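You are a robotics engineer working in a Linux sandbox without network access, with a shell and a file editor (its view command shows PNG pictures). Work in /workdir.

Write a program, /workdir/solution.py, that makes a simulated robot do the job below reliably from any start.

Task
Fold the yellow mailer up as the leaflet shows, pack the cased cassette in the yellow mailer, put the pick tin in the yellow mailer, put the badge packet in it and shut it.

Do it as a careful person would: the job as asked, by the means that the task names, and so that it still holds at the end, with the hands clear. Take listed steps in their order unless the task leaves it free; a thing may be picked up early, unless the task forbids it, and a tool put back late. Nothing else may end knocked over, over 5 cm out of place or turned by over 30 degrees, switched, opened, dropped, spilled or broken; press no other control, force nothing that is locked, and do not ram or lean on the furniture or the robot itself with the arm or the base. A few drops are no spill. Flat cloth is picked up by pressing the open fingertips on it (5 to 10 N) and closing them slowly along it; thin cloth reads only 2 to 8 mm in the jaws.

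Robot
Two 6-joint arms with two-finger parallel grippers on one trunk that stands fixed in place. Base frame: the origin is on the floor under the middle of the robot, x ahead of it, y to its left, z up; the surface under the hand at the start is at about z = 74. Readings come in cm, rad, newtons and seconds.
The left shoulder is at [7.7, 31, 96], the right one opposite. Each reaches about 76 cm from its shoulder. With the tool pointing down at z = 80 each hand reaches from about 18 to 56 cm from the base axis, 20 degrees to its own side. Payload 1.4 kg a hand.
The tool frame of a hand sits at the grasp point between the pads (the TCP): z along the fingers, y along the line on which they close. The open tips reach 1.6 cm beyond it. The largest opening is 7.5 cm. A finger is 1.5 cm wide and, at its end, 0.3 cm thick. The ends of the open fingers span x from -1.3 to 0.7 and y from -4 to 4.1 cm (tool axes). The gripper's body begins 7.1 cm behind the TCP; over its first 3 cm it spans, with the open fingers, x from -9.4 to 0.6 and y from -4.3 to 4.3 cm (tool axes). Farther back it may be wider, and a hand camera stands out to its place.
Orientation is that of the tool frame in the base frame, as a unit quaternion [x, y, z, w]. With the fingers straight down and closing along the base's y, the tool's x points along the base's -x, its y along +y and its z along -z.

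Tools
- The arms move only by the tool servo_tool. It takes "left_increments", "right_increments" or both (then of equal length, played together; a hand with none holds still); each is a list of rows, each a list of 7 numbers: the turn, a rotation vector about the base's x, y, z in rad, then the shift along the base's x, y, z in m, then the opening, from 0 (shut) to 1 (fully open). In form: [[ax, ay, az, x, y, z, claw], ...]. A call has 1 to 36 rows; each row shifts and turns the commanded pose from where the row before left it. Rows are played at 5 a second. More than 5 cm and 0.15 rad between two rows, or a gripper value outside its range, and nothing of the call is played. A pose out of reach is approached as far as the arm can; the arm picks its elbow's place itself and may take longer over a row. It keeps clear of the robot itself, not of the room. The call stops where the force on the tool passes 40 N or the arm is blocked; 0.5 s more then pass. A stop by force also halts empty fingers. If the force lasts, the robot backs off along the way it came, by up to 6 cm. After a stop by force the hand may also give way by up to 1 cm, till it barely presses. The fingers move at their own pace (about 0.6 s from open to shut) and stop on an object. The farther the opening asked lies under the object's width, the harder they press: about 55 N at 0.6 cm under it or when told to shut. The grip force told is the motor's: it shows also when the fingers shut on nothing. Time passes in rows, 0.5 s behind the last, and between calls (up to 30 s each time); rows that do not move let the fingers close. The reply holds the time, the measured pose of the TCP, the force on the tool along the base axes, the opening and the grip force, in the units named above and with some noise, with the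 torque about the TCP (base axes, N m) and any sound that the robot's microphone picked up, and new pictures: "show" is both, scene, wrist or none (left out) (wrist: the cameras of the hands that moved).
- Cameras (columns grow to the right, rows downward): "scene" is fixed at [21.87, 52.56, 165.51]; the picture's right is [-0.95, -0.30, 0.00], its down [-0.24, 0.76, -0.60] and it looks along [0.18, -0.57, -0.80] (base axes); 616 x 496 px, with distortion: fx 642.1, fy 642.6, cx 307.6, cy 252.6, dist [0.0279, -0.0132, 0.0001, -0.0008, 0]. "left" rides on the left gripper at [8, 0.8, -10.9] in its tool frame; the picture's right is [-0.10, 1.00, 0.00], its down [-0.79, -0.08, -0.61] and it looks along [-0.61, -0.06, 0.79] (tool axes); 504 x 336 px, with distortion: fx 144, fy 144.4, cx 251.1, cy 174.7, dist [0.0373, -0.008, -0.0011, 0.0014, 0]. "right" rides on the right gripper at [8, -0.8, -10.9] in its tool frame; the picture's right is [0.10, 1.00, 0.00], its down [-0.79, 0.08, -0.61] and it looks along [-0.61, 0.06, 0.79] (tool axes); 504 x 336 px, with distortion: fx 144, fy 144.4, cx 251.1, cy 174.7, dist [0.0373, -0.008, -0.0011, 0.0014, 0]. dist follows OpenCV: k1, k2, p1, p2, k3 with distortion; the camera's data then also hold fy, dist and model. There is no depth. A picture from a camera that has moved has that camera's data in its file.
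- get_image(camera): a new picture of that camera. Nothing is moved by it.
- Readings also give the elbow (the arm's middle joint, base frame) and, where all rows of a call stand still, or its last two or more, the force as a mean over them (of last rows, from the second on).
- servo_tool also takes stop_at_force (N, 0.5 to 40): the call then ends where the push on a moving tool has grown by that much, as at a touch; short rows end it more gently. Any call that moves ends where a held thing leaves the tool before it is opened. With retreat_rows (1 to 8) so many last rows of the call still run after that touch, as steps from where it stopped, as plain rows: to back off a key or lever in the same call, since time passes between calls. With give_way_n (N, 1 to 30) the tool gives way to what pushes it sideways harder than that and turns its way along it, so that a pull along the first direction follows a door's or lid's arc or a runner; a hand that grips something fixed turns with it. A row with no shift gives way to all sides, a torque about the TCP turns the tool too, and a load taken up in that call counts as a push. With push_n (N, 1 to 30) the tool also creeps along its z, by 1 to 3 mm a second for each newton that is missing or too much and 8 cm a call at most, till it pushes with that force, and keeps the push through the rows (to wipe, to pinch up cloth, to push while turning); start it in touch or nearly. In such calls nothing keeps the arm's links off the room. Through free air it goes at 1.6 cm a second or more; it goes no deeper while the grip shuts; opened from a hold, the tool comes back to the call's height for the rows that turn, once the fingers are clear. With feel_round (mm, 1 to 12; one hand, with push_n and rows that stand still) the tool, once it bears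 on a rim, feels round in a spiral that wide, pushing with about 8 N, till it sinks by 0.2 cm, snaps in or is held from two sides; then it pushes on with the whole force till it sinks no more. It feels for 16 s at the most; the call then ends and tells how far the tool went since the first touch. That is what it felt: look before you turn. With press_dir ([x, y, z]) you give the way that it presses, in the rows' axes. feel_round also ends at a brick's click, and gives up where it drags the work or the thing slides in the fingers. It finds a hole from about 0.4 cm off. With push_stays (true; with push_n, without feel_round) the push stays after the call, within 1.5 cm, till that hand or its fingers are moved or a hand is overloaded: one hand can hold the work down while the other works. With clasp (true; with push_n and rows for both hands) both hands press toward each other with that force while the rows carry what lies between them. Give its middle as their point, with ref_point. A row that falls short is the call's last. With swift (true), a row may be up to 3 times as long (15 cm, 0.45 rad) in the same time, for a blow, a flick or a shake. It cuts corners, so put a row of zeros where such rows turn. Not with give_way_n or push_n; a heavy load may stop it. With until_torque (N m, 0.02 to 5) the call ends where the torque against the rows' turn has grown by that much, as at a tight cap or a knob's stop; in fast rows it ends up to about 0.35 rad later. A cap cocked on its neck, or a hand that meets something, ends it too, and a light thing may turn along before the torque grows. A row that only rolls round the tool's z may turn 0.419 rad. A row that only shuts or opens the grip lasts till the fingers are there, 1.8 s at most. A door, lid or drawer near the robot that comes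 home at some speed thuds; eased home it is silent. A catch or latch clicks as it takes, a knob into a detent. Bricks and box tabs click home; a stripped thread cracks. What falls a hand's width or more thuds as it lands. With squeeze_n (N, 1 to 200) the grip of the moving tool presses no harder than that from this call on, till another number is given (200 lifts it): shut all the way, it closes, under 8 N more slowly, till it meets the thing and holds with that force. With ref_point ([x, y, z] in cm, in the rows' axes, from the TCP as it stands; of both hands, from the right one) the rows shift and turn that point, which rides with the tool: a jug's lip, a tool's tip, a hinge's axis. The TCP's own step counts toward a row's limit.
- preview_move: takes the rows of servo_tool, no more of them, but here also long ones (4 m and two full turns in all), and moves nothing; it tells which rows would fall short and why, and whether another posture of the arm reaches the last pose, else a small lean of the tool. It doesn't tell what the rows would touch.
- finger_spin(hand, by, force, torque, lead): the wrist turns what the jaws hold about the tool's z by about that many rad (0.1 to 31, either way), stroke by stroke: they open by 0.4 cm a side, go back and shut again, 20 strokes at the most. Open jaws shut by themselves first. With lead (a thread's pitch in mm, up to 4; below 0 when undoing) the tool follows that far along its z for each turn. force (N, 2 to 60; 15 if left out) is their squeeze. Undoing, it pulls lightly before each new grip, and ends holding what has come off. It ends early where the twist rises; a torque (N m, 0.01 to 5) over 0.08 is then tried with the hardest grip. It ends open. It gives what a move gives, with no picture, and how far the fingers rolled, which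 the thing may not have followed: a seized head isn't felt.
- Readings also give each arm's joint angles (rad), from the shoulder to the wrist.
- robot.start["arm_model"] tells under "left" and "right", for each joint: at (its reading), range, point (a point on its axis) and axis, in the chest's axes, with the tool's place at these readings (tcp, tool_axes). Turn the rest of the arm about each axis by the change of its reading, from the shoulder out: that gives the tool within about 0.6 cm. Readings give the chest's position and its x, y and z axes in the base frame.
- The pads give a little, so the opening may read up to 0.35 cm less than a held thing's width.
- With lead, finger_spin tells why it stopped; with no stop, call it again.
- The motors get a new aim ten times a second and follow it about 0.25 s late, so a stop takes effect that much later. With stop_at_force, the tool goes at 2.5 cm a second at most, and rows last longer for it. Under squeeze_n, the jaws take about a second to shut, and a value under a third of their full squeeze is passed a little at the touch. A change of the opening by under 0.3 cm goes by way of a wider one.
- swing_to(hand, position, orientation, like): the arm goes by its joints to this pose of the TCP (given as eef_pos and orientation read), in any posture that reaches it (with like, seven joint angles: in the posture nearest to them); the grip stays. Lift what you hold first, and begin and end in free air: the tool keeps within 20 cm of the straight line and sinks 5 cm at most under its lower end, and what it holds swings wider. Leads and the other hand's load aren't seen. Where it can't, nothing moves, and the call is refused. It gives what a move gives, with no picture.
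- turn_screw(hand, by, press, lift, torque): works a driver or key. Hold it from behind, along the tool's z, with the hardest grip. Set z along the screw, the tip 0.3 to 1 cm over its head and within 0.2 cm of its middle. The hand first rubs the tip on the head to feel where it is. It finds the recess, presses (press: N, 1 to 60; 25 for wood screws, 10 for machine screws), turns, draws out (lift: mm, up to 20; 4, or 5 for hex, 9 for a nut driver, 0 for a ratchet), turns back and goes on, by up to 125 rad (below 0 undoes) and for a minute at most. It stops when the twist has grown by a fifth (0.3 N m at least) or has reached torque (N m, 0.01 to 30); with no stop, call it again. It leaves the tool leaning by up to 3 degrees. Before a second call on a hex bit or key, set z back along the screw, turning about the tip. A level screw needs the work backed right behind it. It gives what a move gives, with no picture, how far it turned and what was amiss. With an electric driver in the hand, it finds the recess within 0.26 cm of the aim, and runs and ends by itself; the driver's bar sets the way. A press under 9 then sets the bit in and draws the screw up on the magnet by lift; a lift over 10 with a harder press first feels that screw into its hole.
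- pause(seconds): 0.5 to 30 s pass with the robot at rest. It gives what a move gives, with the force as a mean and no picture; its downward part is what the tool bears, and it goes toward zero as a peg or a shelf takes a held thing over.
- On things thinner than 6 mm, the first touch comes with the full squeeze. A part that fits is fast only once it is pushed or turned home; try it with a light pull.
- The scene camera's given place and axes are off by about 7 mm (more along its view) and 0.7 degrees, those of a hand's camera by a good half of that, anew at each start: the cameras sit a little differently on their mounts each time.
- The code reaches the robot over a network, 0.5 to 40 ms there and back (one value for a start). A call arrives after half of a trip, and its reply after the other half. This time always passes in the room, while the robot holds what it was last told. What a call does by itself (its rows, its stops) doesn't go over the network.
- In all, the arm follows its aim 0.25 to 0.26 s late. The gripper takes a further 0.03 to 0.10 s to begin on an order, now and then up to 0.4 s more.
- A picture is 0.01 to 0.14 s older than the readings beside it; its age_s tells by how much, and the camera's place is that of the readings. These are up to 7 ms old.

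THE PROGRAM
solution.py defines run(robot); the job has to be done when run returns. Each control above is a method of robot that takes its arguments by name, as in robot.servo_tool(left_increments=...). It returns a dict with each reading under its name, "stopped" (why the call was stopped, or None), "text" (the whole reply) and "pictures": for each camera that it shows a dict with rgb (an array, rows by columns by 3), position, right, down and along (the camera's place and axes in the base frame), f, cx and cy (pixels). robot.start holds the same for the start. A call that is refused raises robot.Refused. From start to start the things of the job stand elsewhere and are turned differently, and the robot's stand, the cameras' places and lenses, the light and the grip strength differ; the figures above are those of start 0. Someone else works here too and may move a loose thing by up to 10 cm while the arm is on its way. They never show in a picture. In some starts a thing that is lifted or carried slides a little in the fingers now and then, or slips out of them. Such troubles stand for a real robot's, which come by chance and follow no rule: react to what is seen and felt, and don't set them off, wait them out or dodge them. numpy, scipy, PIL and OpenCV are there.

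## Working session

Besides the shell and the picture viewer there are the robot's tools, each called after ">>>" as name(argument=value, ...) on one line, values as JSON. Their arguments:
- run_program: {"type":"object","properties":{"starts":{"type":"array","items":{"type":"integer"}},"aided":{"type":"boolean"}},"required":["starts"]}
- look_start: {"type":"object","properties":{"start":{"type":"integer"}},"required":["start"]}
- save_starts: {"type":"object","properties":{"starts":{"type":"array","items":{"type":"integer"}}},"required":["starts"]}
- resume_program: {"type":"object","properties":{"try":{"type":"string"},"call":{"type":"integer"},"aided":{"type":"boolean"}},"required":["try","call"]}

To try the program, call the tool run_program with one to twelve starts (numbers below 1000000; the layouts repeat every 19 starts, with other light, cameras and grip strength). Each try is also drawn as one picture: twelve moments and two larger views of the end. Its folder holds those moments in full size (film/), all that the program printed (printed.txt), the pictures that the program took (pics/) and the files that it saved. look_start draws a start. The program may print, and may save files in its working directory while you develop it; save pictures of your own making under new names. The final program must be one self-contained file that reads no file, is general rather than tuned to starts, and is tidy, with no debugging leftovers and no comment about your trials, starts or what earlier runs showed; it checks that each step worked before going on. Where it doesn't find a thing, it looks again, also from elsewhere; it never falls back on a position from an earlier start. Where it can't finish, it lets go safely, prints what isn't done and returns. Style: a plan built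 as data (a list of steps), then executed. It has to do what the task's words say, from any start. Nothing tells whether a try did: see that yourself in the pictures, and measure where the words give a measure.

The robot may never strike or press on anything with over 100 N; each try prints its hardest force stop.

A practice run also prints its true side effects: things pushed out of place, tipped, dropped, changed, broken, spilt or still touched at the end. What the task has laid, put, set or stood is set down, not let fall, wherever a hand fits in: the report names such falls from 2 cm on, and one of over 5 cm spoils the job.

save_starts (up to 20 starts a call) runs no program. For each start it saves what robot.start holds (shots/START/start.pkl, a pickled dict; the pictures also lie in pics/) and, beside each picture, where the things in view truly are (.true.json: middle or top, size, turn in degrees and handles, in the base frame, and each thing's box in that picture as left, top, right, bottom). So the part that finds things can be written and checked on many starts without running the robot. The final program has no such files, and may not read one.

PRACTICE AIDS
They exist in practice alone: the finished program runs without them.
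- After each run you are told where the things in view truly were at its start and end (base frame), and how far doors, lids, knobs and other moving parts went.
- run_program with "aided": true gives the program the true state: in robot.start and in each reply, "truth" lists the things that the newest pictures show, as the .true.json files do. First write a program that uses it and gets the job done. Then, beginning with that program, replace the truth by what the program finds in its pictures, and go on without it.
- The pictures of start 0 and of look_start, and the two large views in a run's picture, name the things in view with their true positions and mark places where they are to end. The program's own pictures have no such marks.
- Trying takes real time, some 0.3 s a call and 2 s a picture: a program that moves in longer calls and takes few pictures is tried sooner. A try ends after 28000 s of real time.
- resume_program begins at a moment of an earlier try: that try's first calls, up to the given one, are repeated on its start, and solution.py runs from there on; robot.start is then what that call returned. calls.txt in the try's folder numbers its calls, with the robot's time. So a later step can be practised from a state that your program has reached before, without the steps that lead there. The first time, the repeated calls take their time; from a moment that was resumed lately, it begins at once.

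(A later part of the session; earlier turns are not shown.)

```bash
cd /workdir && ls dev runs | head -150 && wc -l dev/*.py && cat lg.sh mk.sh
```

```text
dev:
a_kin.py
b_move.py
c_model.py
d_sight.py
e_items.py
f_job.py
g_items.py
h_fold.py
i_plan.py
x0.py
x1.py
x10.py
x11.py
x12.py
x13.py
x14.py
x15.py
x16.py
x17.py
x17_ok.py
x2.py
x3.py
x4.py
x5.py
x6.py
x7.py
x8.py
x9.py
x_cal.py
x_common.py
x_dev.py
x_state.py

runs:
002_start0
003_start11
004_start12
004_start2
004_start5
004_start6
005_start5
006_start5
007_start5
008_start12
009_start12
010_start12
011_start12
012_start12
012_start2
012_start5
012_start6
013_start12
013_start2
013_start5
013_start6
014_start12
014_start2
014_start5
014_start6
015_start12
015_start2
015_start5
015_start6
016_start12
016_start2
016_start5
016_start6
017_start2
017_start5
018_start2
018_start5
019_start2
020_start2
021_start5
022_start5
023_start12
023_start5
023_start6
024_start6
025_start6
026_start6
027_start6
028_start6
029_start6
030_start6
031_start6
032_start6
033_start6
034_start6
035_start6
036_start6
037_start6
038_start6
039_start6
040_start6
041_start6
042_start6
043_start6
044_start6
045_start6
046_start6
047_start6
048_start6
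049_start6
050_start6
051_start6
052_start6
053_start6
054_start6
055_start6
056_start6
057_start6
058_start6
059_start6
060_start6
061_start6
062_start6
063_start5
063_start6
064_start6
065_start6
066_start0
066_start16
066_start3
066_start8
067_start0
067_start16
067_start3
067_start8
068_start19
068_start22
068_start27
068_start35
069_start19
070_start19
070_start20
070_start21
070_start24
071_start20
071_start21
071_start29
071_start35
072_start20
072_start21
072_start29
   180 dev/a_kin.py
   110 dev/b_move.py
    52 dev/c_model.py
   323 dev/d_sight.py
   153 dev/e_items.py
   144 dev/f_job.py
   292 dev/g_items.py
   461 dev/h_fold.py
    91 dev/i_plan.py
    30 dev/x0.py
    21 dev/x1.py
    47 dev/x10.py
    74 dev/x11.py
    25 dev/x12.py
   109 dev/x13.py
   107 dev/x14.py
   112 dev/x15.py
   204 dev/x16.py
   210 dev/x17.py
   213 dev/x17_ok.py
    22 dev/x2.py
    21 dev/x3.py
    23 dev/x4.py
    47 dev/x5.py
    38 dev/x6.py
    26 dev/x7.py
    20 dev/x8.py
    40 dev/x9.py
     1 dev/x_cal.py
   111 dev/x_common.py
   136 dev/x_dev.py
     1 dev/x_state.py
  3444 total
#!/bin/bash
# lg.sh RUN START FROM [TO]: the log of steps FROM..TO
awk -v a=$3 -v b=${4:-$3} '/^== /{on=($2>=a && $2<=b)} on' /workdir/runs/$1*_start$2/log.txt | sed -E 's/ w0\.0[0-9]//g; s/lag/d/g; s/\. / /g; s/\.\]/]/g; s/ +/ /g; s/\[ /[/g; s/ \]/]/g; s/-0([] ])/0\1/g; s/^([0-9]+) t[0-9]+ [a-z_]+:/\1 /; s/>[a-z_]+:/>/'
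#!/bin/bash
# mk.sh            : final program
# mk.sh dev [RUN STEP] [STOP]: with the recorder; RUN STEP resumes before that step
cd /workdir
cat dev/[a-i]_*.py > solution.py
if [ "$1" = dev ]; then
python3 - "$@" >> solution.py <<'P'
import sys,pickle,glob,base64,os
a=sys.argv[2:]
print('\nSTOP=',int(os.environ.get('STOP',99)))
if a:
    f=glob.glob(f'runs/{a[0]}*/states.pkl')[0]; s=pickle.load(open(f,'rb'))[int(a[1])]
    print('STATE=',repr(base64.b64encode(pickle.dumps(s,2)).decode())); print(f.split('/')[1],'call',s['call'],file=sys.stderr)
else: print('STATE=None')
P
cat dev/x_dev.py >> solution.py
fi
python3 -m py_compile solution.py
```

```bash
cd /workdir && cat dev/a_kin.py dev/b_move.py
```

```text
import re
from collections import namedtuple
from itertools import islice, product

import cv2
import numpy as np
from scipy.spatial.transform import Rotation

# Lengths are in cm. Angles are in degrees, except for joint angles and rotation vectors.
TABLE = 74.0
JAWS = 7.5
SIDES = {"right": 1, "left": -1}
OTHER = {"right": "left", "left": "right"}
X, Y, Z = np.eye(3)


# ---------------------------------------------------------------- geometry

def unit(v):
    v = np.asarray(v, float)
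    return v / np.linalg.norm(v)


def spin(vector):
    return cv2.Rodrigues(np.asarray(vector, float))[0]


def spin_vector(matrix):
    return Rotation.from_matrix(matrix).as_rotvec()


def turn(axis, degrees):
    return spin(np.asarray(axis, float) * np.radians(degrees))


def frame(position=(0, 0, 0), rotation=None):
    pose = np.eye(4)
    pose[:3, 3] = position
    if rotation is not None:
        pose[:3, :3] = rotation
    return pose


def about(point, axis, degrees):
    rotation = turn(axis, degrees)
    return frame(point - rotation @ point, rotation)


def nudge(six):
    return frame(six[:3], spin(six[3:]))


def invert(pose):
    return frame(-pose[:3, :3].T @ pose[:3, 3], pose[:3, :3].T)


def carry(pose, points):
    return np.asarray(points, float) @ pose[:3, :3].T + pose[:3, 3]


def blend(a, b, share):
    twist = spin_vector(b[:3, :3] @ a[:3, :3].T)
    return frame(a[:3, 3] + share * (b[:3, 3] - a[:3, 3]), spin(share * twist) @ a[:3, :3])


def gap(a, b):
    """Shift and rotation vector that lead from pose a to pose b."""
    return np.r_[b[:3, 3] - a[:3, 3], spin_vector(b[:3, :3] @ a[:3, :3].T)]


def lever(arm):
    """Maps a small shift and turn at one point to the shift and turn at another, this far from it."""
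    matrix = np.eye(6)
    matrix[:3, 3:] = [[0, arm[2], -arm[1]], [-arm[2], 0, arm[0]], [arm[1], -arm[0], 0]]
    return matrix


def wrap(degrees, period=360):
    return (degrees + period / 2) % period - period / 2


def heading(degrees):
    return np.array([np.cos(np.radians(degrees)), np.sin(np.radians(degrees)), 0.0])


def bearing(pose):
    """The heading of a pose's x axis."""
    return np.degrees(np.arctan2(pose[1, 0], pose[0, 0]))


def level(pose):
    """The pose set down flat on the table."""
    return frame((*pose[:2, 3], TABLE), turn(Z, bearing(pose)))


def attitude(yaw, lean=0.0, toward=0.0):
    """Tool axes: fingers down, the hand's back toward yaw, then the fingers leant toward a heading."""
    return turn(heading(toward - 90), lean) @ turn(Z, yaw) @ np.diag([-1.0, 1.0, -1.0])


# ---------------------------------------------------------------- arm model

class Kinematics:
    """An arm's chain, with small unknown errors at every link and at the camera's mount."""

    JOINTS = [0, 1, 3, 4, 5, 6]
    WRIST = np.array([-4.4, 0.0, -16.7])
    SPREAD = np.r_[[0.6] * 3, np.radians([0.65] * 3),                       # the arm's foot
                   [0.14] * 18,                                             # link lengths
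                   np.radians([0.45, 0.45, 0.45, 2.0, 2.0, 2.0]),           # joint zeros
                   [0.3] * 3, np.radians([0.35] * 3)]                       # camera mount

    def __init__(self, model, chest):
        self.zero = np.array(model["at"])[self.JOINTS]
        self.limits = np.array(model["range"])[self.JOINTS]
        self.points = np.array(model["point"])[self.JOINTS] + chest
        self.axes = np.array([unit(model["axis"][j]) for j in self.JOINTS])
        tool = Rotation.from_matrix(np.array(model["tool_axes"]).T).as_matrix()
        self.tool = frame(model["tcp"] + chest, tool)
        self.error = np.zeros(len(self.SPREAD))
        self.sense = np.sign(self.axes[0, 2])

    def links(self, q):
        """Nominal joint points, joint axes, link rotations and the tool's pose."""
        pose, points, axes, rotations = np.eye(4), [], [], []
        for point, axis, angle in zip(self.points, self.axes, np.degrees(q - self.zero)):
            pose = pose @ about(point, axis, angle)
            points.append(carry(pose, point))
            axes.append(pose[:3, :3] @ axis)
            rotations.append(pose[:3, :3])
        return np.array(points), np.array(axes), rotations, pose @ self.tool

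    def nominal(self, q):
        return self.links(q)[3]

    def sensitivity(self, q):
        """The nominal tool pose, and how each error parameter shifts and turns it."""
        points, axes, rotations, tool = self.links(q)
        tcp = tool[:3, 3]
        slope = np.zeros((6, len(self.SPREAD)))
        slope[:, :6] = lever(tcp - points[0])
        slope[:3, 6:24] = np.hstack(rotations)
        slope[:, 24:30] = np.r_[np.cross(axes, tcp - points).T, axes.T]
        return tool, slope

    def actual(self, pose):
        """Where the tool truly is when it reads this pose."""
        offset = self.sensitivity(self.solve(pose)[0])[1] @ self.error
        return frame(pose[:3, 3] + offset[:3], spin(offset[3:]) @ pose[:3, :3])

    def solve(self, pose):
        """Joint angles for a nominal pose, and the room left to the nearest joint limit (rad)."""
        wrist = carry(pose, self.WRIST) - self.points[0]
        azimuth = np.arctan2(wrist[1], wrist[0])
        local = spin(-azimuth * Z) @ pose[:3, :3]
        pitch = np.arctan2(-local[2, 2], local[0, 2])
        sway = np.arcsin(np.clip(local[1, 2], -1, 1))
        bent = spin(pitch * Y) @ spin(sway * Z) @ spin(np.pi / 2 * Y)
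        twist = bent.T @ local
        roll = np.arctan2(twist[1, 0], twist[0, 0])
        out = np.hypot(*wrist[:2]) - 2.0 - 7.3 * np.cos(pitch)
        up = wrist[2] + self.points[0, 2] - self.points[1, 2] + 7.3 * np.sin(pitch)
        upper, fore, crook = 26.4, 25.22, 0.2402
        cosine = (out ** 2 + up ** 2 - upper ** 2 - fore ** 2) / (2 * upper * fore)
        bend = np.arccos(np.clip(cosine, -1, 1))
        shoulder = np.arctan2(out, up) - np.arctan2(fore * np.sin(bend), upper + fore * np.cos(bend))
        elbow = bend + crook
        q = np.array([self.sense * azimuth, shoulder, elbow, pitch - shoulder - elbow + np.pi / 2,
                      np.pi / 2 - self.sense * sway, self.sense * roll])
        room = min((q - self.limits[:, 0]).min(), (self.limits[:, 1] - q).min(), 2 * (0.96 - cosine))
        return q, room

    def command_for(self, pose):
        """The pose to command so that the tool truly gets to this one."""
        command = pose
        for _ in range(2):
            offset = self.sensitivity(self.solve(command)[0])[1] @ self.error
            command = frame(pose[:3, 3] - offset[:3], spin(-offset[3:]) @ pose[:3, :3])
        return command


# ---------------------------------------------------------------- moving

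class Trouble(Exception):
    """A step did not work out."""


class Hands:
    """Both arms: their commanded poses, their readings, and moves given as true poses."""

    CORNERS = np.array([*product((-9.4, 0.6), (-4.3, 4.3), (-7.1, -10)), *product((6.7, 9.3), (-2, 2), (-9.6, -12.2)),
                        *product((-7.4, -1.4), (-3, 3), [-20])])

    def __init__(self, robot):
        self.robot = robot
        self.reading = robot.start
        chest = np.array(robot.start["chest position"])
        self.arm = {side: Kinematics(robot.start["arm_model"][side], chest) for side in SIDES}
        self.command = {side: self.read_pose(side) for side in SIDES}
        self.aim = dict(self.command)
        self.opening = {side: JAWS for side in SIDES}
        self.clicks = 0

    def read_pose(self, side):
        rotation = Rotation.from_quat(self.reading[side + "_orientation"]).as_matrix()
        return frame(self.reading[side + "_eef_pos"], rotation)

    def pose(self, side):
        return self.arm[side].actual(self.read_pose(side))

    def force(self, side):
        return np.array(self.reading[side + "_force"])

    def width(self, side):
        return self.reading[side + "_gripper_width"]

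    def reaches(self, side, *poses):
        """Whether the arm gets to all these poses with the hand clear of the table and of the robot's shelf."""
        for pose in poses:
            x, y, z = carry(pose, self.CORNERS).T
            if z.min() < TABLE + 0.8 or np.any((x < 17) & (abs(y) < 43) & (z < 87.3)):
                return False
            arm = self.arm[side]
            if arm.solve(pose)[1] < 0 or arm.solve(arm.command_for(pose))[1] < 0.05:
                return False
        return True

    def play(self, rows, **options):
        """Sends each hand's rows of (command pose, opening); returns why and in which row the arms stopped early."""
        for first in range(0, len(next(iter(rows.values()))), 36):
            increments = {}
            for side in rows:
                increments[side + "_increments"] = []
                for pose, opening in rows[side][first:first + 36]:
                    step = gap(self.command[side], pose)
                    increments[side + "_increments"].append(
                        [*map(float, np.r_[step[3:], step[:3] / 100, np.clip(opening / JAWS, 0, 1)])])
                    self.command[side], self.opening[side] = pose, opening
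            self.reading = self.robot.servo_tool(**increments, **options)
            lines, stopped = self.reading["text"].splitlines(), self.reading["stopped"]
            self.clicks += sum(line.count("click") for line in lines if "heard" in line)
            if stopped:
                number = re.search(r"row (\d+)", stopped)
                row = first + (int(number[1]) - 1 if number else 0)
                self.command = {side: self.read_pose(side) for side in SIDES}
                self.opening.update({side: path[min(row, len(path) - 1)][1] for side, path in rows.items()})
                return stopped, row
            short = [side for side in rows if any(f"{side} hand out of reach" in line for line in lines)]
            if short:
                self.command.update({side: self.read_pose(side) for side in short})
                return f"fell short with the {' and '.join(short)} hand", first
        return None, None

    def reset(self, side):
        """In free air: makes the robot's commanded pose the one noted here, which a stop may have parted."""
        pose = self.command[side]
        self.reading = self.robot.swing_to(hand=side, position=pose[:3, 3].tolist(),
                                           orientation=Rotation.from_matrix(pose[:3, :3]).as_quat().tolist(),
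                                           like=list(self.reading[side + "_joint angles"]))

    def move(self, paths, step=4.0, rest=0, resumes=3, **options):
        """Moves hands together along straight legs through their lists of (true pose, opening)."""
        rows, aims, legs = {side: [] for side in paths}, dict(self.aim), []
        for leg in range(max(len(path) for path in paths.values())):
            goals = {side: path[min(leg, len(path) - 1)] for side, path in paths.items()}
            spans = [gap(aims[side], goals[side][0]) for side in paths]
            count = max(max(np.linalg.norm(s[:3]) / step, np.linalg.norm(s[3:]) / 0.13) for s in spans)
            count = max(1, int(np.ceil(count - 0.05)))
            legs += [leg] * count
            for side, (goal, opening) in goals.items():
                start, before = rows[side][-1] if rows[side] else (self.command[side], self.opening[side])
                end = self.arm[side].command_for(goal)
                rows[side] += [(blend(start, end, share), before + share * (opening - before))
                               for share in np.arange(1, count + 1) / count]
                aims[side] = goal
        for side in rows:
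            for pose, _ in rows[side]:
                if self.arm[side].solve(pose)[1] < 0:
                    raise Trouble(f"the {side} hand cannot reach {pose[:3, 3].round()}")
        self.aim = aims
        stopped, row = self.play({side: rows[side] + rows[side][-1:] * rest for side in rows}, **options)
        if stopped:
            # Card that snaps out from between open fingers ends a call, though nothing was meant to be held.
            snapped = "left the tool" in stopped and all(self.opening[side] for side in paths if f"{side} hand" in stopped)
            if not (snapped and resumes):
                raise Trouble(f"the arms {stopped}")
            leg = legs[min(row, len(legs) - 1)]
            left = {side: paths.get(side, [])[leg:] or [(aims[side], self.opening[side])] for side in SIDES}
            self.aim = {side: self.pose(side) for side in SIDES}
            self.move(left, step, rest, resumes - 1, **options)
```

```bash
cd /workdir && cat dev/c_model.py dev/d_sight.py
```

```text
# ---------------------------------------------------------------- the mailer
# Its frame has the origin under the middle of the base, x to the right and y toward the lid.
# The base's own fold angle tells how far the weight of the lid has rocked the mailer back.

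CARD = 0.3


def mirrored(half):
    return half + [(-x, y) for x, y in half[::-1]]


def cut_pattern():
    """Each panel's parent, the way it sticks out, its crease's distance that way, and its flat outline."""
    panels = {
        "base": (None, -Y, -5.9, mirrored([(9.32, -5.9), (9.32, 5.9)])),
        "front wall": ("base", -Y, 5.9, mirrored([(0.2, -12.1), (0.8, -12.4), (1.1, -13.15), (9, -13.15), (9, -5.9)])),
        "back wall": ("base", Y, 5.9, mirrored([(9, 5.9), (9, 13.2)])),
        "lid": ("back wall", Y, 13.2, mirrored([(8.3, 13.2), (8.3, 24.75)])),
        "tuck": ("lid", Y, 24.75, mirrored([(7.85, 24.75), (7.8, 29.5), (7.5, 30.5), (6.8, 31.2), (5.8, 31.55)])),
    }
    ear = [(9, 6.2), (14, 6.2), (14.35, 6.6), (14.35, 11.4), (11.9, 12.8), (9, 13)]
    inner = [(17.32, -5.6), (24.25, -5.35), (24.25, -4.1), (24.55, -4.1), (24.55, -2.1), (24.25, -2.1)]
    wing = [(8.18, 13.45), (9.5, 13.7), (10.7, 14.3), (12, 15.3), (13.3, 16.7), (14.6, 18.3), (14.6, 21.75),
            (8.18, 24.1)]
    for side, sign in SIDES.items():
        for name, parent, crease, outline in [
            ("front ear", "front wall", 9, [(x, -y) for x, y in ear[::-1]]),
            ("back ear", "back wall", 9, ear),
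            ("outer wall", "base", 9.32, [(9.32, -6), (16.63, -6), (16.63, 6), (9.32, 6)]),
            ("wall top", f"{side} outer wall", 16.63, [(16.63, -5.65), (17.32, -5.65), (17.32, 5.65), (16.63, 5.65)]),
            ("inner wall", f"{side} wall top", 17.32, inner + [(x, -y) for x, y in inner[::-1]]),
            ("lid wing", "lid", 8.18, wing),
        ]:
            panels[f"{side} {name}"] = (parent, sign * X, crease, [(sign * x, y) for x, y in outline[::sign]])
    return panels


PANELS = cut_pattern()


def placement(name, folds):
    """Takes a panel from its place in the flat blank to its place under these fold angles."""
    if name is None:
        return np.eye(4)
    parent, outward, crease, _ = PANELS[name]
    return placement(parent, folds) @ about(outward * crease + Z * CARD / 2, np.cross(outward, Z), folds.get(name, 0))


def spot(name, folds, x, y, z=0.0):
    """Where a point of a panel gets to; z is 0 on its outer face."""
    return carry(placement(name, folds), [x, y, z])


# ---------------------------------------------------------------- pictures

def beads(*rods):
    """Rows of (x, y, z, radius) strung along rods, each given by its two end balls."""
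    return np.vstack([np.linspace(a, b, 2 + int(np.linalg.norm(np.subtract(a, b)[:3]) / min(a[3], b[3])))
                      for a, b in rods])


def robot_balls(hands):
    """Balls that cover the robot, to tell which parts of a picture it hides."""
    balls = [beads(*[((x, -40, 83.2, 4.8), (x, 40, 83.2, 4.8)) for x in (12.7, 6, -1)])]
    for side, arm in hands.arm.items():
        joints, axes = arm.links(arm.solve(hands.read_pose(side))[0])[:2]
        balls.append(beads(*[([*a, 6.0], [*b, 5.5]) for a, b in zip(joints[:3], joints[1:4])]))
        rods = [((-4.4, 0, -11, 3.6), (-4.4, 0, -21, 4.0)), ((0, 0, -11, 1.2), (8, 0, -11, 1.2)),
                ((8, -0.8, -11, 2.2), (8, 0.8, -11, 2.2))]
        rods += [((x, -3.6, -8.3, 2.3), (x, 3.6, -8.3, 2.3)) for x in (-1, -4.4, -7.8)]
        for sign in (-1, 1):
            inner = sign * hands.width(side) / 2
            rods += [((0, inner + sign * 0.2, 1.1, 1.0), (x, inner + sign * 1.3, -6.2, 2.0)) for x in (-0.5, -3.5, -6.5)]
        hand = beads(*rods)
        balls.append(np.c_[carry(hands.pose(side), hand[:, :3]), hand[:, 3]])
        motor = joints[4] + 6.5 * np.sign(arm.axes[4, 0]) * axes[4]
        balls.append(beads(([*joints[3], 4.5], [*motor, 4.5]), ([*joints[4], 4.0], [*motor, 4.5])))
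    return np.vstack(balls)


class View:
    """A picture with its camera, and how the errors of arms and mounts displace that camera."""

    COARSE = 4

    def __init__(self, picture, slope, errors, balls):
        self.rgb = cv2.GaussianBlur(picture["rgb"].astype(np.float32), (0, 0), 0.6)
        self.given = frame(picture["position"], np.c_[picture["right"], picture["down"], picture["along"]])
        self.lens = np.array([[picture["f"], 0, picture["cx"]], [0, picture["fy"], picture["cy"]], [0, 0, 1]])
        self.dist = np.array(picture["dist"], float)
        self.slope = slope
        self.displace(slope @ errors)
        green, blue = self.rgb[..., 1], self.rgb[..., 2]
        yellow = (np.minimum(green, self.rgb[..., 0]) - blue) / (green + 12)
        self.layers = np.dstack([yellow, np.log(green + 12), self.clear_range(balls)])
        some = self.rgb[::6, ::6].reshape(-1, 3)
        grey = some[(some.min(1) > 0.62 * some.max(1)) & (some.min(1) > 50) & (some.max(1) < 245)]
        white = np.median(np.r_[grey / grey[:, 1:2], np.ones((20, 3))], 0)
        self.hsv = cv2.cvtColor((self.rgb / white / 255).astype(np.float32), cv2.COLOR_RGB2HSV)

    def displace(self, six):
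        self.pose = frame(self.given[:3, 3] + six[:3], spin(six[3:]) @ self.given[:3, :3])
        self.eye = self.pose[:3, 3]

    def rays(self, pixels):
        flat = cv2.undistortPoints(np.asarray(pixels, float).reshape(-1, 1, 2), self.lens, self.dist)[:, 0]
        rays = np.c_[flat, np.ones(len(flat))] @ self.pose[:3, :3].T
        return rays / np.linalg.norm(rays, axis=1, keepdims=True)

    def pixels(self, points):
        """Where points show in the picture; far outside it if they are not in front of the lens."""
        local = carry(invert(self.pose), points)
        depth = np.maximum(local[..., 2], 1e-3)
        x, y = local[..., 0] / depth, local[..., 1] / depth
        k1, k2, p1, p2, _ = self.dist
        r2 = x * x + y * y
        radial = 1 + k1 * r2 + k2 * r2 * r2
        flat = np.stack([x * radial + 2 * p1 * x * y + p2 * (r2 + 2 * x * x),
                         y * radial + 2 * p2 * x * y + p1 * (r2 + 2 * y * y)], -1)
        limit = 1.1 * np.sum((self.lens[:2, 2] / self.lens[0, 0]) ** 2)
        return np.where((r2 < limit)[..., None], flat * np.diag(self.lens)[:2] + self.lens[:2, 2], -1e4)

    def clear_range(self, balls):
        """For each pixel, how far the camera sees before the robot is in the way."""
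        height, width = self.rgb.shape[:2]
        grid = (np.mgrid[:height // self.COARSE, :width // self.COARSE] + 0.5) * self.COARSE - 0.5
        rays = self.rays(np.dstack(grid[::-1]))
        clear = np.full(len(rays), 500.0)
        for *centre, radius in balls:
            centre = centre - self.eye
            distance = np.linalg.norm(centre)
            if distance > radius + 2.5:
                covered = rays @ centre > np.sqrt(distance ** 2 - radius ** 2)
                clear[covered] = np.minimum(clear[covered], distance - radius / 2)
        clear = clear.reshape(grid.shape[1:]).astype(np.float32)
        return cv2.resize(clear, (width, height), interpolation=cv2.INTER_NEAREST)

    def sample(self, pixels, layers=None):
        pixels = pixels.astype(np.float32)
        return cv2.remap(self.layers if layers is None else layers, pixels[..., 0], pixels[..., 1], cv2.INTER_LINEAR)


# ---------------------------------------------------------------- finding the mailer

class Outline:
    """Points along the edges of all panels, and a map that tells which panel lies where in the blank."""

    SCALE, MARGIN = 10, 36
    NAMES = list(PANELS)
    GRID = np.array([[x, y, 0] for x in np.arange(-24, 25, 3) for y in np.arange(-12, 32, 2.5)], float)

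    def __init__(self):
        self.map = np.full([2 * self.SCALE * self.MARGIN] * 2, 255, np.uint8)
        owner, points, tangents = [], [], []
        for index, (_, _, _, corners) in enumerate(PANELS.values()):
            corners = np.array(corners, float)
            cv2.fillPoly(self.map, [np.round((corners + self.MARGIN) * self.SCALE).astype(np.int32)], index)
            for a, b in zip(corners, np.roll(corners, -1, 0)):
                count = int(np.linalg.norm(b - a) / 0.8)
                for share in (np.arange(count) + 0.5) / max(count, 1):
                    owner.append(index)
                    points.append([*(a + share * (b - a)), CARD / 2])
                    tangents.append([*unit(b - a), 0])
        self.owner, self.points, self.tangents = np.array(owner), np.array(points), np.array(tangents)
        self.hangs_on = np.eye(len(PANELS), dtype=bool)
        for index, (parent, *_) in enumerate(PANELS.values()):
            if parent:
                self.hangs_on[index] |= self.hangs_on[self.NAMES.index(parent)]

    def panel_at(self, xy):
        cells = np.clip(np.round((xy + self.MARGIN) * self.SCALE), 0, len(self.map) - 1).astype(int)
        return self.map[cells[..., 1], cells[..., 0]]

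    def first_hit(self, poses, eye, targets):
        """The first panel on the way from the eye through each target, and how far past the target it is."""
        rotations = poses[:, :3, :3]
        origins = np.einsum("kji,kj->ki", rotations, eye - poses[:, :3, 3])[:, None]
        rays = (targets - eye) @ rotations
        share = (CARD / 2 - origins[..., 2]) / (rays[..., 2] + 1e-9)
        hit = self.panel_at(origins[..., :2] + share[..., None] * rays[..., :2]) == np.arange(len(poses))[:, None]
        share = np.where(hit & (share > 0), share, np.inf)
        return share.argmin(0), (share.min(0) - 1) * np.linalg.norm(targets - eye, axis=1)

    def edges(self, poses, eye, among=None):
        """Visible edge points: their panel, place, the way across the edge, and whether no card is behind."""
        chosen = slice(None) if among is None else among[self.owner]
        owner = self.owner[chosen]
        rotations = poses[owner, :3, :3]
        points = np.einsum("nij,nj->ni", rotations, self.points[chosen]) + poses[owner, :3, 3]
        tangents = np.einsum("nij,nj->ni", rotations, self.tangents[chosen])
        normals = rotations[:, :, 2]
        across = np.cross(tangents, points - eye)
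        broadside = np.linalg.norm(across, axis=1) / np.linalg.norm(points - eye, axis=1)
        across /= np.linalg.norm(across, axis=1, keepdims=True)
        across *= np.sign((across * np.cross(tangents, normals)).sum(1))[:, None]
        inner = points - 0.1 * across
        points = points + CARD / 2 * normals * np.clip(4 * (across * normals).sum(1), -1, 1)[:, None]
        behind, beyond = self.first_hit(poses, eye, points + 0.3 * across)
        level = (abs((poses[behind, :3, 2] * normals).sum(1)) > 0.95) & (abs(beyond) < 1.5)
        seen = (self.first_hit(poses, eye, inner)[1] > -0.5) & (beyond > -0.7) & ~level & (broadside > 0.3)
        return owner[seen], points[seen], across[seen], np.isinf(beyond[seen])


def edge_profiles(view, points, across, free, reach):
    """Searches across each edge point: offsets in cm, edge strength at each, and the pixels to a cm."""
    centre = view.pixels(points)
    step = (view.pixels(points + 0.02 * across) - centre) / 0.02
    scale = np.linalg.norm(step, axis=1, keepdims=True) + 1e-6
    span = np.clip(scale * reach, 2.0, 45.0)
    offsets = np.linspace(-1, 1, 25) * span
    half = np.maximum(1.3, span / 12)
    before, after = (view.sample(centre[:, None] + (offsets + shift)[..., None] * (step / scale)[:, None])
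                     for shift in (-half, half))
    rim = (before[..., 0] - after[..., 0] - 0.08) / 0.25 * (before[..., 0] > 0.45)
    fold = (abs(before[..., 1] - after[..., 1]) - 0.04) / 0.2 * (np.minimum(before, after)[..., 0] > 0.4)
    shown = np.minimum(before, after)[..., 2] > np.linalg.norm(points - view.eye, axis=1)[:, None]
    shown &= shown[:, 12:13]
    return offsets / scale, np.maximum(np.where(free[:, None], rim, fold), 0) * shown, scale[:, 0], shown[:, 12]


class Mailer:
    """What is known of the mailer, and of the errors of arms and cameras, from all pictures so far."""

    PER_ARM = len(Kinematics.SPREAD)
    WOBBLE = np.r_[[0.09] * 3, np.radians([0.16] * 3)]

    def __init__(self, hands):
        self.hands = hands
        self.outline = Outline()
        self.pose = frame((38, 0, TABLE))
        self.folds, self.locked = dict.fromkeys(PANELS, 0.0), {"base"}
        spread = np.r_[Kinematics.SPREAD, Kinematics.SPREAD, [0.6] * 3, np.radians([0.5] * 3)]
        self.errors, self.certainty = np.zeros(len(spread)), np.diag(spread ** -2.0)

    def columns(self, side):
        first = list(SIDES).index(side) * self.PER_ARM
        return slice(first, first + self.PER_ARM)

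    def view(self, camera, picture):
        slope = np.zeros((6, len(self.errors)))
        if camera in SIDES:
            arm = self.hands.arm[camera]
            tool, part = arm.sensitivity(arm.solve(self.hands.read_pose(camera))[0])
            part = lever(picture["position"] - tool[:3, 3]) @ part
            part[:, -6:] = np.kron(np.eye(2), tool[:3, :3])
            slope[:, self.columns(camera)] = part
        else:
            slope[:, -6:] = np.eye(6)
        return View(picture, slope, self.errors, robot_balls(self.hands))

    def covers(self, points):
        """Which points, given in the mailer's frame, lie under the flat blank."""
        return self.outline.panel_at(points[..., :2]) < 255

    def panel_poses(self, **changed):
        return np.array([self.pose @ placement(name, {**self.folds, **changed}) for name in PANELS])

    def search(self, views, radius, swing):
        """Finds the mailer on the table, within a radius and a turn of where it was, by the yellow in the pictures."""
        owner = self.outline.panel_at(Outline.GRID[:, :2])
        flat, owner = Outline.GRID[owner < 255], owner[owner < 255]
        poses = np.array([placement(name, self.folds) for name in PANELS])[owner]
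        points = np.einsum("nij,nj->ni", poses[:, :3, :3], flat) + poses[:, :3, 3]
        for cell, angle in ((2.5, 10), (1, 3)):
            steps = np.arange(-round(radius / cell), round(radius / cell) + 1) * cell
            shifts, best = np.array([[x, y, 0] for x in steps for y in steps]), (-np.inf, None)
            for yaw in np.arange(-round(swing / angle), round(swing / angle) + 1) * angle:
                pose = level(self.pose) @ frame(rotation=turn(Z, yaw))
                places, score = carry(pose, points) + shifts[:, None], 0
                for view in views:
                    seen = view.sample(view.pixels(places))
                    shown = seen[..., 2] > np.linalg.norm(places - view.eye, axis=2)
                    score = score + (np.clip((seen[..., 0] - 0.55) * 10, -1, 1) * shown).sum(1)
                best = max(best, (score.max(), frame(shifts[score.argmax()]) @ pose), key=lambda entry: entry[0])
            self.pose, radius, swing = best[1], 3, 9

    def track(self, views, doubt, ranges):
        """Fits the pose, known to within doubt, and the folds named in ranges; tells if the pictures bear it out."""
        pose, folds = self.pose, self.folds
        spread = (doubt, doubt, 0.1, 1, 1, 3 * doubt)
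        rockings = (0, folds["back wall"]) if 8 < folds["back wall"] < 70 else (0,)
        for radius in (0, 12):
            fits = []
            for rocked in rockings:
                self.pose, self.folds = level(pose), {**folds, "base": rocked}
                if radius:
                    self.search(views, radius, 40)
                loose = self.settle(views, spread, ranges)
                found, count = np.array([self.support([view]) for view in views]).T
                fits.append((found.sum() / (count.sum() + 15), self.pose, self.folds, loose, found > 0.5 * count))
            share, self.pose, self.folds, loose, agrees = max(fits, key=lambda entry: entry[0])
            if share > 0.55:
                good = [view for view, agreed in zip(views, agrees) if agreed]
                self.errors, self.certainty = self.fit(good, (1, 0.6, 0.4, 0.3), spread, loose)
                for side in SIDES:
                    self.hands.arm[side].error = self.errors[self.columns(side)]
                for view in views:
                    view.displace(view.slope @ self.errors)
                return True
        self.pose, self.folds = pose, folds
        return False

    def settle(self, views, spread, ranges):
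        """Fits the sure panels first, then each unsure fold, then all together; returns the slack of the folds."""
        loose = dict.fromkeys(("base", "back wall"), 8) if self.folds["base"] else {}
        ranges = {name: limits for name, limits in ranges.items() if name not in loose}
        sure = ~self.outline.hangs_on[:, [Outline.NAMES.index(name) for name in ranges]].any(1)
        self.fit(views, np.geomspace(1.5 * spread[0] + 0.5, 0.5, int(5 + 2 * spread[0])), spread, loose, sure)
        for name, (low, high) in ranges.items():
            self.scan(views, name, low, high)
            loose[name] = 6
        self.fit(views, (1, 0.7, 0.5, 0.4), spread, loose)
        return loose

    def support(self, views, name=None, **changed):
        """How many of the visible edge points of a panel and those on it lie on an edge, and how many there are."""
        among = self.outline.hangs_on[:, Outline.NAMES.index(name or "base")]
        poses, found, count = self.panel_poses(**changed), 0.0, 0
        for view in views:
            _, points, across, free = self.outline.edges(poses, view.eye, among)
            if len(points):
                offsets, strength, _, shown = edge_profiles(view, points, across, free, 0.3)
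                found += (np.minimum(strength, 1) * (1 - 0.3 * np.linspace(-1, 1, 25) ** 2)).max(1).sum()
                count += shown.sum()
        return found, count

    def scan(self, views, name, low, high):
        """Sets a fold to the angle in this range that the pictures bear out best."""
        angles = np.arange(low, high + 1, 4.0)
        found, count = np.array([self.support(views, name, **{name: angle}) for angle in angles]).T
        self.folds[name] = angles[np.argmax(found - 0.45 * count - abs(angles - self.folds[name]) / 30)]

    def fit(self, views, reaches, doubt, loose=(), among=None):
        """Moves pose and folds onto the edges seen, and returns what these tell of the errors."""
        known, first = len(self.errors), 6 + len(PANELS)
        slack = [dict(loose).get(name, 0.05 if name in self.locked else 1.5) for name in PANELS]
        spread = np.r_[doubt[:3], np.radians([*doubt[3:], *slack]), np.ones(known), np.tile(self.WOBBLE, len(views))]
        shared = slice(first, first + known)
        prior = np.diag(spread ** -2.0)
        prior[shared, shared] = self.certainty
        start, start_folds, change = self.pose, np.array(list(self.folds.values())), np.zeros(len(spread))
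        for reach in reaches:
            normal, pull, poses = prior.copy(), -prior @ change, self.panel_poses()
            for index, view in enumerate(views):
                own = slice(first + known + 6 * index, first + known + 6 * index + 6)
                view.displace(view.slope @ (self.errors + change[shared]) + change[own])
                rows, offsets, weights = self.measure(view, poses, reach, among)
                mapping = np.zeros((first + 6, len(spread)))
                mapping[:first, :first] = np.eye(first)
                mapping[first:, shared], mapping[first:, own] = view.slope, np.eye(6)
                normal += mapping.T @ (rows.T * weights @ rows) @ mapping
                pull += mapping.T @ (rows.T * weights @ offsets)
            change += np.linalg.solve(normal, pull)
            self.pose = frame(start[:3, 3] + change[:3], spin(change[3:6]) @ start[:3, :3])
            self.folds = dict(zip(PANELS, start_folds + np.degrees(change[6:first])))
        return self.errors + change[shared], np.linalg.inv(np.linalg.inv(normal)[shared, shared])

    def measure(self, view, poses, reach, among):
        """Offsets of the edges in a picture, their weights, and how pose, folds and camera would move them."""
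        owner, points, across, free = self.outline.edges(poses, view.eye, among)
        offsets, strength, scale, _ = edge_profiles(view, points, across, free, reach)
        peak = np.minimum(strength, 1.5) * (1 - 0.6 * np.linspace(-1, 1, 25) ** 2)
        near = abs(np.arange(25) - peak.argmax(1)[:, None]) <= 1 + 12 / np.clip(scale * reach, 2, 45)[:, None]
        offset = (offsets * near * strength ** 3).sum(1) / ((near * strength ** 3).sum(1) + 1e-9)
        noise = (0.6 / scale) ** 2 + np.where(free, 0.12, 0.3) ** 2 + (0.25 * reach) ** 2
        weights = np.minimum(peak.max(1), 1) / noise / (1 + offset ** 2 / (0.1 * reach ** 2 + (0.8 / scale) ** 2))
        moment = np.cross(points, across)
        hinges = np.zeros((len(points), len(PANELS)))
        for index, (_, outward, crease, _) in enumerate(PANELS.values()):
            axis, pivot = poses[index, :3, :3] @ np.cross(outward, Z), carry(poses[index], outward * crease)
            hinges[:, index] = (moment - np.cross(pivot, across)) @ axis * self.outline.hangs_on[owner, index]
        rows = np.c_[across, moment - np.cross(self.pose[:3, 3], across), hinges,
                     -across, np.cross(view.eye, across) - moment]
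        return rows, offset, weights
```

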